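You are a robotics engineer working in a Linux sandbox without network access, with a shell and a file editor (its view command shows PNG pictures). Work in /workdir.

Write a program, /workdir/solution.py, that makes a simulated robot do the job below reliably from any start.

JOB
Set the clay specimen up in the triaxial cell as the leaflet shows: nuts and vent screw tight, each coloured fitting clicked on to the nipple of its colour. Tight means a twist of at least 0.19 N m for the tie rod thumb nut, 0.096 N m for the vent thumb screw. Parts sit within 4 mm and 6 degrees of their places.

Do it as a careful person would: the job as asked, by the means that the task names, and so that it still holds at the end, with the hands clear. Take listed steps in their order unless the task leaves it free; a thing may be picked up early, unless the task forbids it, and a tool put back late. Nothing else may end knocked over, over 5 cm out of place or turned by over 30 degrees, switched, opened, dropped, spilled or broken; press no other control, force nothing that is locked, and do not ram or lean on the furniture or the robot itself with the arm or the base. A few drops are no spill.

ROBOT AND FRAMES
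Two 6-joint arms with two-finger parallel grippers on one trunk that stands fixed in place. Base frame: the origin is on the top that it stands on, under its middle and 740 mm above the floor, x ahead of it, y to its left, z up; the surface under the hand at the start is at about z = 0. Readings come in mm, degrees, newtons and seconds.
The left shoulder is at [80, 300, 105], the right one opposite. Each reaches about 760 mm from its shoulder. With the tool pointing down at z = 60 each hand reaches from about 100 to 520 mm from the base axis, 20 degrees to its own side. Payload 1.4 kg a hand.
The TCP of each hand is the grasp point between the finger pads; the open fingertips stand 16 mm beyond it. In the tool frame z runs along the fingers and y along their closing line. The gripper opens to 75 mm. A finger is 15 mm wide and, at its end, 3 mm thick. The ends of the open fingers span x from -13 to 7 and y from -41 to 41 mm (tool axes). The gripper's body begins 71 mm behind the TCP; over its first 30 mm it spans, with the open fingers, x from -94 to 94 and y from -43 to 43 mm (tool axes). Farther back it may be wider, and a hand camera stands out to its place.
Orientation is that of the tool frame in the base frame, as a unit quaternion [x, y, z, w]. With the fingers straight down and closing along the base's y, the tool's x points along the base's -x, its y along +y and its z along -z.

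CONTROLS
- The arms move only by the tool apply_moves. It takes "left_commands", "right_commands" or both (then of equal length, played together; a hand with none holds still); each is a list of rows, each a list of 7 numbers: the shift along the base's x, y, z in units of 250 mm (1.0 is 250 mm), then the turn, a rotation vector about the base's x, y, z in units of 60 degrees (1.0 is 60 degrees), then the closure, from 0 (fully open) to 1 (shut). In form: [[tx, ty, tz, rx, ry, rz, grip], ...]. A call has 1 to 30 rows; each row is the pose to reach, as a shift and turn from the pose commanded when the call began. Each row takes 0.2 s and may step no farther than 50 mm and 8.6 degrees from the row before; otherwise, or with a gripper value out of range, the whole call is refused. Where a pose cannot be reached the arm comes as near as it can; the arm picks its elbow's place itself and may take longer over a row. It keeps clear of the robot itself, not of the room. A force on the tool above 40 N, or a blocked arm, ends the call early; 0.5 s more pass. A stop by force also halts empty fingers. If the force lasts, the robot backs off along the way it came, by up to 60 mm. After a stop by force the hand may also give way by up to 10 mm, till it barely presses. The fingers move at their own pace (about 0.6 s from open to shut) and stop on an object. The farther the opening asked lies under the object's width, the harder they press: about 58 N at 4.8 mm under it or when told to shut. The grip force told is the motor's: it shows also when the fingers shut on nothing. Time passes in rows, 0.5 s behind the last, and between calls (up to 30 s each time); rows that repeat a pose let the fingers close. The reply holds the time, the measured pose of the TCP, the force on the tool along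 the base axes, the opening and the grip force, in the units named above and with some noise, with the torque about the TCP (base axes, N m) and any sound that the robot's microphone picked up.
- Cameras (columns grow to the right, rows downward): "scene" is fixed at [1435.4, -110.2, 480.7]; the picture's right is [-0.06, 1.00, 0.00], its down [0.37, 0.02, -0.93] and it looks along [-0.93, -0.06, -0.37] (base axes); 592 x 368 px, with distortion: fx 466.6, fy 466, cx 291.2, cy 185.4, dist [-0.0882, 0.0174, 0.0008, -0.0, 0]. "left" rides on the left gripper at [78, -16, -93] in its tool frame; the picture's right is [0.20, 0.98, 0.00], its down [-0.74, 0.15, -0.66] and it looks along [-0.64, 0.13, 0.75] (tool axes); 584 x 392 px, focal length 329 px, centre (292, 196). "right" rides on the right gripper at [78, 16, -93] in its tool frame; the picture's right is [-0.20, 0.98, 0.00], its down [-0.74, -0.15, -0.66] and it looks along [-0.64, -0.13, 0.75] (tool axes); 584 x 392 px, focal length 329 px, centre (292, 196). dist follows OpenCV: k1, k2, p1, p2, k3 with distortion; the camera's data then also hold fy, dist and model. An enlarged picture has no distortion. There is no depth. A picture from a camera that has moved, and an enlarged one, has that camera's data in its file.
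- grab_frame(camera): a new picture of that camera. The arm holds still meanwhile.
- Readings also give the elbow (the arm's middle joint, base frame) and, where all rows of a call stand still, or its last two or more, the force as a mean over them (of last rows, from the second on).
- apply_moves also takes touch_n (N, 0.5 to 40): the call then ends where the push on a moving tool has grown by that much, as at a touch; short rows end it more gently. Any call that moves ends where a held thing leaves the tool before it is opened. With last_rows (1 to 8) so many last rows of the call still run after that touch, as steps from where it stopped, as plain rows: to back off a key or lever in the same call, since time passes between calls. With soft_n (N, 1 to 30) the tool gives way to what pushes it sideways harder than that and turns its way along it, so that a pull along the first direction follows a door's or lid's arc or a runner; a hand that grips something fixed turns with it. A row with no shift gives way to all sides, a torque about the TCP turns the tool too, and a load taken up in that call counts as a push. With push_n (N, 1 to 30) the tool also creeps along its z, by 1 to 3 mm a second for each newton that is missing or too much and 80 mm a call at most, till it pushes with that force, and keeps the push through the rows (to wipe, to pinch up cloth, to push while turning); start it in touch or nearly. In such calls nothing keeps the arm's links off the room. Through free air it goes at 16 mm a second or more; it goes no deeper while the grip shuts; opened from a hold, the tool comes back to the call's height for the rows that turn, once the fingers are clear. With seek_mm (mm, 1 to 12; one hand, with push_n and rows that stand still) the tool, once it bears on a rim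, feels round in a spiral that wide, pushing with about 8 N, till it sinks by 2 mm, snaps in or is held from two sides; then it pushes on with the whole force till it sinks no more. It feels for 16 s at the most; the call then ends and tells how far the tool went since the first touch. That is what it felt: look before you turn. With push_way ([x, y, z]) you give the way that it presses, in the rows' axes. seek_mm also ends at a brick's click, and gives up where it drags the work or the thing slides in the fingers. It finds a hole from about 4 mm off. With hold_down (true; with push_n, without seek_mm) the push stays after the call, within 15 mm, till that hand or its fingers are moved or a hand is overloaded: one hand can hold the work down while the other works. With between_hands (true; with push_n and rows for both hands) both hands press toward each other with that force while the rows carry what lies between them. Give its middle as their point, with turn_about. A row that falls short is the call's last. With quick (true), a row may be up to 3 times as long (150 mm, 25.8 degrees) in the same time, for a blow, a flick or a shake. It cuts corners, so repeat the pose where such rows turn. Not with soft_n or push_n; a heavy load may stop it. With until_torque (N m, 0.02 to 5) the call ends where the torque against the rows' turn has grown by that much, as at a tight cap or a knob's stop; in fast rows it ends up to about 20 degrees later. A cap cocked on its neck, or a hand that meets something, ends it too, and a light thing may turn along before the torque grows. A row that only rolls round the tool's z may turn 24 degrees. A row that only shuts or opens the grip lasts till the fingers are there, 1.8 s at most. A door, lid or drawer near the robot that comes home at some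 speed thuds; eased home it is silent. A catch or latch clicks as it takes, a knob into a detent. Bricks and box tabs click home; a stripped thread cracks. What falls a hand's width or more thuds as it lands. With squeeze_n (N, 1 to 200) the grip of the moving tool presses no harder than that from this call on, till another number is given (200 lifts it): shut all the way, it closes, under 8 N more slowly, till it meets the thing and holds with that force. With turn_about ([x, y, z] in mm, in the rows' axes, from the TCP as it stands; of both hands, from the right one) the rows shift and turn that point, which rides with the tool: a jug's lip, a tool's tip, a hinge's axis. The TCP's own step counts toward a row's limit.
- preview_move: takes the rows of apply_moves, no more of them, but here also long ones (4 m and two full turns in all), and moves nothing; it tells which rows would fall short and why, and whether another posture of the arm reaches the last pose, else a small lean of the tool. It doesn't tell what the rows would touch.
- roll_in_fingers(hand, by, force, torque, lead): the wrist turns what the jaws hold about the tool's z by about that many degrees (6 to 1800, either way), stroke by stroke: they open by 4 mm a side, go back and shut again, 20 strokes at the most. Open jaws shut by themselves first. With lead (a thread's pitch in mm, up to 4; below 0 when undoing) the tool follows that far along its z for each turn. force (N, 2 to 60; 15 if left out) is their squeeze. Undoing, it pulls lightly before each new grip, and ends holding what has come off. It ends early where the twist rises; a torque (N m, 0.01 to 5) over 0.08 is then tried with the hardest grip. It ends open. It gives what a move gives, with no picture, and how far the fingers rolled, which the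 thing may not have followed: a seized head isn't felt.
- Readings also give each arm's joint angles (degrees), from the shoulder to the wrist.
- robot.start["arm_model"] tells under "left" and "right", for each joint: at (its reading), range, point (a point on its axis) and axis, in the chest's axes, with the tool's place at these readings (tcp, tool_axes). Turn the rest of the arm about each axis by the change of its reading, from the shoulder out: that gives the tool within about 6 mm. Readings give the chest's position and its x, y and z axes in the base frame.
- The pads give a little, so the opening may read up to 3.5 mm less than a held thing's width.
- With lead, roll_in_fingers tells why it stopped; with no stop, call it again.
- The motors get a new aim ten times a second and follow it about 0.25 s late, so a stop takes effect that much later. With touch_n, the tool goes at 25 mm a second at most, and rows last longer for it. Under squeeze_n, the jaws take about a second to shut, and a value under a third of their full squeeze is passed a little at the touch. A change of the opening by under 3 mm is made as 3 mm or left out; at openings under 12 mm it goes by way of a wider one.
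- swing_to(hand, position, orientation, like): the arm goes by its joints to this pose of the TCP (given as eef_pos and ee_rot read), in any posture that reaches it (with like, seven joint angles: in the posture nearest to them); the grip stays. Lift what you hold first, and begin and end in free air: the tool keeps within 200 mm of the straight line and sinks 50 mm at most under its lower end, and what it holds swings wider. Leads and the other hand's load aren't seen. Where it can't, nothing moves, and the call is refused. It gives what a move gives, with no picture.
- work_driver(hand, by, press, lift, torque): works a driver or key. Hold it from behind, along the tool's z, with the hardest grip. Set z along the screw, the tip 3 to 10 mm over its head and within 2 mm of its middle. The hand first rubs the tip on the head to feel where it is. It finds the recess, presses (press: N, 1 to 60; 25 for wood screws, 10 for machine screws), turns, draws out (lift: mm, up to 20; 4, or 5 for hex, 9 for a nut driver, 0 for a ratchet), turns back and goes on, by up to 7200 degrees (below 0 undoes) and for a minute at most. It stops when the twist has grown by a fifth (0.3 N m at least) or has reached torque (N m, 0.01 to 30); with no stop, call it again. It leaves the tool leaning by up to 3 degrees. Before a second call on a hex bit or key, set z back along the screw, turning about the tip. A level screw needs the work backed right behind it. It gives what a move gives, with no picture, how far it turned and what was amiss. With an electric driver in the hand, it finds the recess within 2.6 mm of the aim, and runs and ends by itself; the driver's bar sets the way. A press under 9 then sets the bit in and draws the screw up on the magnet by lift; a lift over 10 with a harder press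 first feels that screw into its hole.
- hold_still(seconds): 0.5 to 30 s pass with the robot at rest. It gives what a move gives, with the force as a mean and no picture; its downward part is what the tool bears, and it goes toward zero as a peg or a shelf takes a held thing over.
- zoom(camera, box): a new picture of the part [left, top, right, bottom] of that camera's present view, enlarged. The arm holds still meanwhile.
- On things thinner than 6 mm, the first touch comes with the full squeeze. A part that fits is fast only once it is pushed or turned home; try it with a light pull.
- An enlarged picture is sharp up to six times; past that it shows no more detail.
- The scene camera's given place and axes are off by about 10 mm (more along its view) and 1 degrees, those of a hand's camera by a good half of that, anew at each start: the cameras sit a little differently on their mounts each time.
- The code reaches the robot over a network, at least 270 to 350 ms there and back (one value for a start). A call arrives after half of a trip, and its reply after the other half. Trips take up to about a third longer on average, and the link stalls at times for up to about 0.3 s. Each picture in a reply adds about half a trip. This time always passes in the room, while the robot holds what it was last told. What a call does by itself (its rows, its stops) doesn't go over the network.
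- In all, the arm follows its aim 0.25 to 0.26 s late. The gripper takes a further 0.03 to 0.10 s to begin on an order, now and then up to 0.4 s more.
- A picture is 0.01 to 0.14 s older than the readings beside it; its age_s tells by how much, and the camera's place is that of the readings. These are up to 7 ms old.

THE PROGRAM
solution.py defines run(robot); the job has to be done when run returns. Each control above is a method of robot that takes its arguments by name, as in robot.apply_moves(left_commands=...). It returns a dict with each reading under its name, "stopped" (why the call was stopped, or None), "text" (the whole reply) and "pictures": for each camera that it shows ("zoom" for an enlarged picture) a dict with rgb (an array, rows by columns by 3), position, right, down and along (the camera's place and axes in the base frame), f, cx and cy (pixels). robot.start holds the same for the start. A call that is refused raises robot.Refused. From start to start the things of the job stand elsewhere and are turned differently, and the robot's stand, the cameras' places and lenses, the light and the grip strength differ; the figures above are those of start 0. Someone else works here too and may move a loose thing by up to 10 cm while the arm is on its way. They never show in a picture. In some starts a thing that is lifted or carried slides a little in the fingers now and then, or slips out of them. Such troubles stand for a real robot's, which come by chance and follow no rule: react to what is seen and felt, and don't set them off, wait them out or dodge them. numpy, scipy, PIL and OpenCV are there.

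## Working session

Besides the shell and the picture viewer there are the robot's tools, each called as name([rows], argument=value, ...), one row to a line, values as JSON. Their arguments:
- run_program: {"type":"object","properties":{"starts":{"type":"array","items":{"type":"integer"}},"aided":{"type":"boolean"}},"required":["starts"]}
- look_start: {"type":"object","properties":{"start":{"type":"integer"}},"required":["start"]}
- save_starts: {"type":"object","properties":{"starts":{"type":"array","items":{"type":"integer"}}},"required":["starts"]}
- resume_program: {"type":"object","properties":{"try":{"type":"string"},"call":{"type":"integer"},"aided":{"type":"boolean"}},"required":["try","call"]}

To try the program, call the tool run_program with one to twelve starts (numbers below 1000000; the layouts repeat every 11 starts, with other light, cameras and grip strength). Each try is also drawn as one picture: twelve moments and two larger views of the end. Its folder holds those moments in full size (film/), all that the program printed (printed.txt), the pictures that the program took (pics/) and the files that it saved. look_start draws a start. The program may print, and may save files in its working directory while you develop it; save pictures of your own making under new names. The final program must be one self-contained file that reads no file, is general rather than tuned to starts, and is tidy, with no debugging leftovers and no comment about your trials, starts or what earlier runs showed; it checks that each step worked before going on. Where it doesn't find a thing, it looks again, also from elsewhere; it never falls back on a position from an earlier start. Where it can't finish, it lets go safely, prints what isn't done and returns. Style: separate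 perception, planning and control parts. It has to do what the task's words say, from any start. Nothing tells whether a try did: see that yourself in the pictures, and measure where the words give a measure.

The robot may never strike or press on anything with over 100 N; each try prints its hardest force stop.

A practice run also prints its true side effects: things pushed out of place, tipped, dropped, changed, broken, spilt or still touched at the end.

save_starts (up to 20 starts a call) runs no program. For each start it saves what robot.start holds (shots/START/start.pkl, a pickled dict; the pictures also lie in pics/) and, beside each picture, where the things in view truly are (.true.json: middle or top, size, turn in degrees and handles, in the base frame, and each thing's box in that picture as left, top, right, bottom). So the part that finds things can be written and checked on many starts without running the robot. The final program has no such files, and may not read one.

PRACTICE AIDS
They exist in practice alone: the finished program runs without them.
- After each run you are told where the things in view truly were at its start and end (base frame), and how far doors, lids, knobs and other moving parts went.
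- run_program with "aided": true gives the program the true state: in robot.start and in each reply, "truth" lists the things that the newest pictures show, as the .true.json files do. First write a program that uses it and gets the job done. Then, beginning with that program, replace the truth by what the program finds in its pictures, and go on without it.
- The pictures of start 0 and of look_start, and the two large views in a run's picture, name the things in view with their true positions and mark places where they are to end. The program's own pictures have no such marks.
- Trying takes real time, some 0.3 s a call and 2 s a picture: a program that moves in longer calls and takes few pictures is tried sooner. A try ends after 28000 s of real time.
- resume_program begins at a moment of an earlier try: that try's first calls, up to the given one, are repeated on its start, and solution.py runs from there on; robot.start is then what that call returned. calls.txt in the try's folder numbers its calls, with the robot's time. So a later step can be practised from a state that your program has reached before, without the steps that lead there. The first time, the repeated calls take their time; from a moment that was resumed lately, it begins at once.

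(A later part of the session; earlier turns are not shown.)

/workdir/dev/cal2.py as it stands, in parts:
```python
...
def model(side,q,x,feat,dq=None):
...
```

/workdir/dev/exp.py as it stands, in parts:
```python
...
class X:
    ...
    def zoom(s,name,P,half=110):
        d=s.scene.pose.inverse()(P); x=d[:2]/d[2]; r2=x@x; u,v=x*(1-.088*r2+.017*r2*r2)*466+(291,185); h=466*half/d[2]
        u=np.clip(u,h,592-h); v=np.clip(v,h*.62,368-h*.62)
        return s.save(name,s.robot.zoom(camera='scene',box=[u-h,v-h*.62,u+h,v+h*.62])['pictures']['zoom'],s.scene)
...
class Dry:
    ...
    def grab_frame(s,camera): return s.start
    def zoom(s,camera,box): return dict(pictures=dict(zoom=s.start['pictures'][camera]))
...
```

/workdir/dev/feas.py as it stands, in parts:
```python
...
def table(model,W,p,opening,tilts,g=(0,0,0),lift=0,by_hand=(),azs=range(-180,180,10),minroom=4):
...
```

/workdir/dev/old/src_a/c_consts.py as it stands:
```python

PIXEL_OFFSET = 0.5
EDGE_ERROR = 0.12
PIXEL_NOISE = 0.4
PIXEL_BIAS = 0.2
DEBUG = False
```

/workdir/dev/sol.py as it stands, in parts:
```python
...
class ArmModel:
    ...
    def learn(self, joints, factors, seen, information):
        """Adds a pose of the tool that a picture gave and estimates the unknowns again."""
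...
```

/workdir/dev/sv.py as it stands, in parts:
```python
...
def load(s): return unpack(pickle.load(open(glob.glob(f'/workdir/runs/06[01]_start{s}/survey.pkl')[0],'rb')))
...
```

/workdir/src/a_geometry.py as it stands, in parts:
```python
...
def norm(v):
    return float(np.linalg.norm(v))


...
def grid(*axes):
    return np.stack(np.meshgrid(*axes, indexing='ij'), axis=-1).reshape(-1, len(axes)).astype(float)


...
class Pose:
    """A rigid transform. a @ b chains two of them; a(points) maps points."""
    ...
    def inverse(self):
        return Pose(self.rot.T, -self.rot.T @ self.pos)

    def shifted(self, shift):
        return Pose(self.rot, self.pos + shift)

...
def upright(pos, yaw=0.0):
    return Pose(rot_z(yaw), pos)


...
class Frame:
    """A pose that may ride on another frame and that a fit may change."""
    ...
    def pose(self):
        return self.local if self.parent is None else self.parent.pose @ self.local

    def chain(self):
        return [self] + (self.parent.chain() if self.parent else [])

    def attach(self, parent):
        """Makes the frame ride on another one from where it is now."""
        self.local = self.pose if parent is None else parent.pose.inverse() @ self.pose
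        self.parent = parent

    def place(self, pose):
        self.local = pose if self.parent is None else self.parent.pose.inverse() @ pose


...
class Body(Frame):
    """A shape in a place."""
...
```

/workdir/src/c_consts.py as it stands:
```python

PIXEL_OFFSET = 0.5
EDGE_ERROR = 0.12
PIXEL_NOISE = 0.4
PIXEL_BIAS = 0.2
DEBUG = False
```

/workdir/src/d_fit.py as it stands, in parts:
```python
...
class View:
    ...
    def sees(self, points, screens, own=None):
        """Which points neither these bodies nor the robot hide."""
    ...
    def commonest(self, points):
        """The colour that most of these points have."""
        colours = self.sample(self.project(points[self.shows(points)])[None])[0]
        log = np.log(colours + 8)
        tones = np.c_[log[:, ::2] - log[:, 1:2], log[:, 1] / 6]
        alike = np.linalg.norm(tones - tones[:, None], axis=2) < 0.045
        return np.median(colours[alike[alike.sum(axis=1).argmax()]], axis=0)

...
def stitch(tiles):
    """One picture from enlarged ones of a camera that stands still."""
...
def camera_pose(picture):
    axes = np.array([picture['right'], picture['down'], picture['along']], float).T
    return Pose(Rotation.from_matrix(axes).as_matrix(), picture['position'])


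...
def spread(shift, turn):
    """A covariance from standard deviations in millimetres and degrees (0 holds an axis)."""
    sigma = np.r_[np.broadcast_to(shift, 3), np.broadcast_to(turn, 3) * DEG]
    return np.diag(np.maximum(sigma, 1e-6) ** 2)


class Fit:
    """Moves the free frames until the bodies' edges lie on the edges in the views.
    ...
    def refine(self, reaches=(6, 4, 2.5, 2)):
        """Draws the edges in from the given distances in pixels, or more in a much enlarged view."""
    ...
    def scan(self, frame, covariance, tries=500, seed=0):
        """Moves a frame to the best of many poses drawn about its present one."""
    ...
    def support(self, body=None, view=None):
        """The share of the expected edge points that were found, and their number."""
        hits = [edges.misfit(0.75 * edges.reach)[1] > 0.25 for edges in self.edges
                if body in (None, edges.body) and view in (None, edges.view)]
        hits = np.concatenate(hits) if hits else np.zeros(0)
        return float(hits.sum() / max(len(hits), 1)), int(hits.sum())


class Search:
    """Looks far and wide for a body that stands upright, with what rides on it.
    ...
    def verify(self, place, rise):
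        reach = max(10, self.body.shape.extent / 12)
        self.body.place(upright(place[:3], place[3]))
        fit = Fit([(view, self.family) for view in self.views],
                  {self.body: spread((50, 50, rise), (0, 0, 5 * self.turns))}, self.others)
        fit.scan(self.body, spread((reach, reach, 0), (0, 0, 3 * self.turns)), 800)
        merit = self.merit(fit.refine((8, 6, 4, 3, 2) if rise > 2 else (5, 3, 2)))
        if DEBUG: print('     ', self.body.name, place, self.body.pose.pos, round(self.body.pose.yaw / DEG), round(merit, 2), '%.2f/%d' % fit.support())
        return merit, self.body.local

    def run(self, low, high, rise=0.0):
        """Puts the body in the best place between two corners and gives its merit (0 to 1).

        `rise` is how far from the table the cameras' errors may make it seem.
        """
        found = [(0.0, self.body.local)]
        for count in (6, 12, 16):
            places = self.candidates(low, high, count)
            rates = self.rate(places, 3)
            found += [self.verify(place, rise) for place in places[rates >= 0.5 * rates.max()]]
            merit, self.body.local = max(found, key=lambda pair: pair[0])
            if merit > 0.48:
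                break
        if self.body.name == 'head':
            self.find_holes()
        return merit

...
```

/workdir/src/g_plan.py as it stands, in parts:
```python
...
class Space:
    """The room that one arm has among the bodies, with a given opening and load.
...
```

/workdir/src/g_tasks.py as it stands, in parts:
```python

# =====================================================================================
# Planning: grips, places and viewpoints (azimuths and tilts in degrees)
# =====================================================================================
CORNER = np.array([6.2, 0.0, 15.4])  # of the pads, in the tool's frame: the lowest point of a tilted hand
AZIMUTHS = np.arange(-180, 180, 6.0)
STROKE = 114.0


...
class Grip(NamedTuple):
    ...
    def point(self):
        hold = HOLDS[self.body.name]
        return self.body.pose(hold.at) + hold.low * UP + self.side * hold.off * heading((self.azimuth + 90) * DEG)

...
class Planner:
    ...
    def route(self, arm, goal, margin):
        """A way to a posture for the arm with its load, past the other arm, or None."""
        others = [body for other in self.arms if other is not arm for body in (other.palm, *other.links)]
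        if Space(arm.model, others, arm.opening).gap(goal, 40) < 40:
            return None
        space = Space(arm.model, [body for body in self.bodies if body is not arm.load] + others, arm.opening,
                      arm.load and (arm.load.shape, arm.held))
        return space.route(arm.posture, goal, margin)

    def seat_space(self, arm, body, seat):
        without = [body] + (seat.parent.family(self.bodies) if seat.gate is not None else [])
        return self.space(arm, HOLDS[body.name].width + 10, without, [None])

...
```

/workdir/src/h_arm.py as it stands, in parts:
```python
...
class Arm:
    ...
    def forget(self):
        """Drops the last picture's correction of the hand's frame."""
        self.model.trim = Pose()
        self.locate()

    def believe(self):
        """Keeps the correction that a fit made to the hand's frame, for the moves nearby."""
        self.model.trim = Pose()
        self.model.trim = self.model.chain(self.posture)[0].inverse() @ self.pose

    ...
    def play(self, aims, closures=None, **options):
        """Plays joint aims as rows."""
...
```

```bash
cd /workdir; python3 - <<'E'
p='/workdir/src/g_tasks.py'; t=open(p).read()
old=t[t.index("        others = [body for other in self.arms"):t.index("    def seat_space")]
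new='''        things = [body for body in self.bodies if body is not arm.load]
        others = [body for other in self.arms if other is not arm for body in (other.palm, *other.links)]
        alone, space = (Space(arm.model, bodies, arm.opening, arm.load and (arm.load.shape, arm.held))
                        for bodies in (things, things + others))
        return None if space.gap(goal, 30) < alone.gap(goal, 30) else space.route(arm.posture, goal, margin)

'''
t=t.replace(old,new); open(p,'w').write(t)
p='/workdir/src/d_fit.py'; t=open(p).read()
t=t.replace("        if DEBUG: print('     ', self.body.name, place, self.body.pose.pos, round(self.body.pose.yaw / DEG), round(merit, 2), '%.2f/%d' % fit.support())\n","")
t=t.replace("            if merit > 0.48:","            if merit > FOUND:")
t=t.replace('''# =====================================================================================
class View:''','''# =====================================================================================
PIXEL_OFFSET, PIXEL_NOISE, PIXEL_BIAS = 0.5, 0.4, 0.2
EDGE_ERROR = 0.12  # millimetres by which a model's edge may be off
FOUND = 0.48       # the merit from which a search is believed


class View:''')
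open(p,'w').write(t)
E
rm src/c_consts.py
cat > src/d_sight.py <<'E'


# =====================================================================================
# Perception: taking pictures and keeping the model of the scene in line with them
# =====================================================================================
TABLE_AREA = ((50, -700), (950, 350))
STANDING = spread((2.5, 2.5, 0.3), 0)
IN_FINGERS = spread((2, 0.4, 2), (1.5, 5, 1.5))


class Sight:
    """The cameras, and the bodies that they have shown."""

    def __init__(self, robot):
        self.robot, self.bodies = robot, []
        self.lens = robot.start['pictures']
        self.camera = Frame(camera_pose(self.lens['scene']))

    def enlarged(self, camera, frame, point, half):
        """A picture of what lies within about `half` millimetres of a point."""
        lens, seen = self.lens[camera], frame.pose.inverse()(point)
        size, slope = np.array(lens['rgb'].shape[1::-1]), seen[:2] / seen[2]
        middle = slope * (1 + lens.get('dist', [0])[0] * slope @ slope) * lens['f'] + (lens['cx'], lens['cy'])
        reach = size * np.clip(lens['f'] * half / seen[2] / size[0], 1 / 14, 0.499)
        middle = np.clip(middle, reach, size - reach)
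        return self.robot.zoom(camera=camera, box=[*(middle - reach), *(middle + reach)])['pictures']['zoom']

    def scene_view(self, point, half, screens=()):
        return View(self.enlarged('scene', self.camera, point, half), Frame(self.camera.pose), screens)

    def hand_view(self, arm, point=None, half=None, screens=()):
        picture = (self.robot.grab_frame(camera=arm.side)['pictures'][arm.side] if point is None
                   else self.enlarged(arm.side, arm.camera, point, half))
        return View(picture, arm.camera, [*arm.fingers, *screens])

    def panorama(self):
        """The scene camera's view, put together from enlarged pictures."""
        height, width = self.lens['scene']['rgb'].shape[:2]
        boxes = [np.multiply((x, y, x + 1 / 3, y + 1 / 3), (width, height) * 2)
                 for y in (0.163, 0.435, 0.666) for x in (0, 0.222, 0.444, 0.666)]
        tiles = [self.robot.zoom(camera='scene', box=box.tolist())['pictures']['zoom'] for box in boxes]
        return self.with_table(View(stitch(tiles), self.camera))

    def with_table(self, view):
        """Gives a view the table's colour, against which the other colours are judged."""
        points = grid(np.arange(60, 800, 18), np.arange(-420, 250, 18), 0)
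        points = points[(points[:, 0] > 300) & (points[:, 1] < 100) | bool(self.bodies)]
        view.table = view.commonest(points[view.sees(points, self.bodies)])
        return view

    def survey(self):
        """Finds all the things in the scene camera's view and gives those that remain in doubt."""
        view, given, doubtful = self.panorama(), self.camera.local, []
        for name, rise in (('head', 15), ('specimen', 8), ('base', 8), ('leaflet', 0), ('rest', 3), ('tray', 3),
                           ('yellow', 0), ('red', 0), ('blue', 0), ('chamber', 0)):
            body = Body(name, SHAPES[name], Pose())
            family = [body] + [Body(part, SHAPES[part], Pose(None, at), body) for part, at in CARRIED.get(name, ())]
            if Search([view], family, self.bodies).run(*TABLE_AREA, rise) < FOUND:
                doubtful.append(body)
            self.bodies += family
            if rise:
                self.level(view, given, doubtful)
        trunk, doubt = Body('trunk', SHAPES['trunk'], Pose()), spread((15, 15, 0), 0)
        Fit([(view, [trunk])], {trunk: doubt}, self.bodies).scan(trunk, doubt).refine()
        self.bodies.append(trunk)
        for frame in [self.camera] + [body for body in self.bodies if body.parent is None]:
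            frame.local = frame.local.shifted(-trunk.pose.pos)
        self.level(view, given, doubtful)
        return doubtful

    def level(self, view, given, doubtful):
        """Fits the scene camera's place and the things' places so that they all stand on the table."""
        roots = [body for body in self.bodies if body.parent is None and body.name != 'trunk']
        found = {frame: frame.local for frame in (self.camera, *roots)}
        self.camera.local = given
        for body in roots:
            body.local = upright(body.pose.pos * (1, 1, 0), body.pose.yaw)
        sure = [body for body in self.bodies if body.name != 'leaflet' and body.chain()[-1] not in doubtful]
        free = {body: spread((80, 80, 0.05), (0, 0, 8 * body.shape.turns)) for body in roots}
        fit = Fit([(view, sure)], {self.camera: spread(10, 0.8), **free}, self.bodies)
        for frame, local in found.items():
            frame.local = local
        fit.refine((3, 2))

    def learn_arm(self, arm, shots):
        """Finds the hand camera's mount from the fingers, then the arm's errors from the things seen.

        A shot is a view with the joints' readings and their play. Gives the number of shots that fitted.
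        """
        doubt, things, fitted = spread(5, 0.7), [body for body in self.bodies if body.name != 'leaflet'], 0
        Fit([(view, arm.fingers) for view, _, _ in shots], {arm.camera: doubt}).scan(
            arm.camera, doubt, 1000).refine((8, 5, 3, 2, 2))
        now = arm.joints, arm.slack
        for view, arm.joints, arm.slack in shots:
            for seed in range(4):
                arm.forget()
                doubt = 1.5 * arm.model.doubt(arm.joints, arm.factors) + spread(1.5, 0.3)
                fit = Fit([(view, things)], {arm.hand: 9 * doubt}, self.bodies)
                if fit.scan(arm.hand, doubt, 1500, seed).refine((8, 5, 3, 2, 2)).support()[0] > 0.68:
                    arm.model.learn(arm.joints, arm.factors, arm.pose, fit.information - fit.stiffness)
                    fitted += 1
                    break
        arm.joints, arm.slack = now
        arm.forget()
        return fitted

    def near(self, point, reach):
        return [body for body in self.bodies if body.name not in ('leaflet', 'trunk')
                and norm(body.middle - point) < body.shape.extent + reach]

    @staticmethod
    def best_fit(sights, free, scans, screens, judge):
        """Fits, and scans wider and wider until the judge finds enough of the edges."""
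        start, best = {frame: frame.local for frame in free}, (-1.0, None, None)
        for seed, widen in enumerate((1, 3, 8)):
            for frame, local in start.items():
                frame.local = local
            fit = Fit(sights, {frame: doubt * (widen if frame in scans else 1) for frame, doubt in free.items()}, screens)
            for frame in scans:
                fit.scan(frame, free[frame] * widen, 1200, seed)
            merit = judge(fit.refine((6, 4, 3, 2, 2))) - 0.04 * seed
            best = max(best, (merit, fit, {frame: frame.local for frame in free}), key=lambda tried: tried[0])
            if best[0] > 0.62:
                break
        merit, fit, found = best
        for frame, local in (found if merit > 0.4 else start).items():
            frame.local = local
        return merit

    def in_hand(self, arm):
        """Corrects the load's place in the fingers and tells whether it was seen there."""
        body = arm.load
        view = self.hand_view(arm, body.middle, 1.5 * body.shape.extent + 8)
        return self.best_fit([(view, [body])], {arm.grasp: IN_FINGERS}, [arm.grasp], (),
                             lambda fit: fit.support()[0]) > 0.4

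    def look(self, arm, point, half, target=None, doubt=STANDING, eye=None):
        """Corrects the hand's frame, its load and the things near a point; tells whether they fitted.

        `doubt` is that of the target's place. `eye` is the other arm, if its camera sees the point too.
        """
        arm.forget()
        things, hand = self.near(point, 1.3 * half), [arm.palm]
        close, scene = self.hand_view(arm, point, half), self.scene_view(point, max(1.5 * half, 105), hand)
        sights = [(close, things), (scene, things + arm.fingers)]
        free = {arm.hand: arm.model.doubt(arm.joints, arm.factors) + spread(2.5, 0.3), scene.frame: spread(0.5, 0.03)}
        if eye:
            sights.append((self.hand_view(eye, point, max(1.3 * half, 105), hand), things + arm.fingers))
            free[eye.hand] = spread(0.5, 0.06)
        for root in {body.chain()[-1] for body in things} - {arm.hand}:
            free[root] = spread((0.8, 0.8, 0), (0, 0, 0.4 * root.shape.turns))
        scans = [arm.hand]
        for frame, covariance in ((arm.load and arm.grasp, IN_FINGERS / 3), (target, doubt)):
            if frame:
                free[frame] = covariance
                scans.append(frame)

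        def judge(fit):
            if target:
                share, count = fit.support(target, close)
                return share * min(1, count / 20)
            return min(fit.support(view=close)[0], fit.support(arm.load)[0] + 0.1 if arm.load else 1)

        merit = self.best_fit(sights, free, scans, self.bodies, judge)
        for mover in filter(None, (arm, eye)):
            mover.believe()
        return merit > 0.5

    def place_hand(self, arm, without=()):
        """Corrects the hand's frame by all that its camera shows, and gives that view."""
        arm.forget()
        view = self.hand_view(arm)
        things = [body for body in self.bodies if body.name != 'leaflet' and body not in without]
        doubt = arm.model.doubt(arm.joints, arm.factors) + spread(2.5, 0.3)
        self.best_fit([(view, things)], {arm.hand: doubt}, [arm.hand], things, lambda fit: fit.support()[0])
        arm.believe()
        return view

    def search(self, arm, body, reach):
        """Looks for a body within `reach` of where it was, or else all over the table; tells whether it is found."""
        family, parent, before = body.family(self.bodies), body.parent, body.pose
        others = [other for other in self.bodies if other not in family]
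        area = (before.pos[:2] - reach, before.pos[:2] + reach) if reach else TABLE_AREA
        views = [self.with_table(self.place_hand(arm, family)), self.panorama()]
        views[1].screens = [arm.palm, *arm.fingers]
        body.attach(None)
        if Search(views, family, others).run(*area) > FOUND:
            under = [other for other in others if other.name in BOARD_TOP
                     and other.shape.gap(other.pose.inverse()([body.pose.pos]), 3) < 3]
            body.attach(under[0] if under and body.pose.pos[2] > 3 else None)
            return True
        body.place(before)
        body.attach(parent)
        return False
E
grep -n "'dist'" -r dev/*.py | head -3; python3 - <<'E'
import pickle
s=pickle.load(open('/workdir/shots/3/start.pkl','rb'))
for k,p in s['pictures'].items(): print(k,{a:(b.shape if a=='rgb' else b) for a,b in p.items() if a not in('position','right','down','along')})
print([k for k in s])
E
grep -h "" runs/058_start10/calls.txt | tail -5 | cut -c1-200
```

```text
dev/lib.py:67:        x,y=d@c['right']/(d@c['along']),d@c['down']/(d@c['along']); r2=x*x+y*y; k=1+c['dist'][0]*r2+c['dist'][1]*r2*r2
scene {'f': 466.6, 'cx': 291.2, 'cy': 185.4, 'fy': 466.0, 'dist': array([-0.0882,  0.0174,  0.0008, -0.    ,  0.    ]), 'model': 'radial', 'age_s': 0.056, 'rgb': (368, 592, 3)}
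right {'f': 329.0, 'cx': 292.0, 'cy': 196.0, 'age_s': 0.044, 'rgb': (392, 584, 3)}
left {'f': 329.0, 'cx': 292.0, 'cy': 196.0, 'age_s': 0.047, 'rgb': (392, 584, 3)}
['stopped', 'text', 'clock', 'left_eef_pos', 'left_ee_rot', 'left_ft_force', 'left_ft_torque', 'left_gripper_width', 'left_gripper_force', 'left_joint angles', 'left_elbow', 'right_eef_pos', 'right_ee_rot', 'right_ft_force', 'right_ft_torque', 'right_gripper_width', 'right_gripper_force', 'right_joint angles', 'right_elbow', 'chest position', 'chest axes', 'pictures', 'arm_model']
1013 1545.5 s apply_moves
1014 1545.9 s zoom
1015 1553.9 s apply_moves
1016 1554.4 s zoom
1017 1556.0 s hold_still
```

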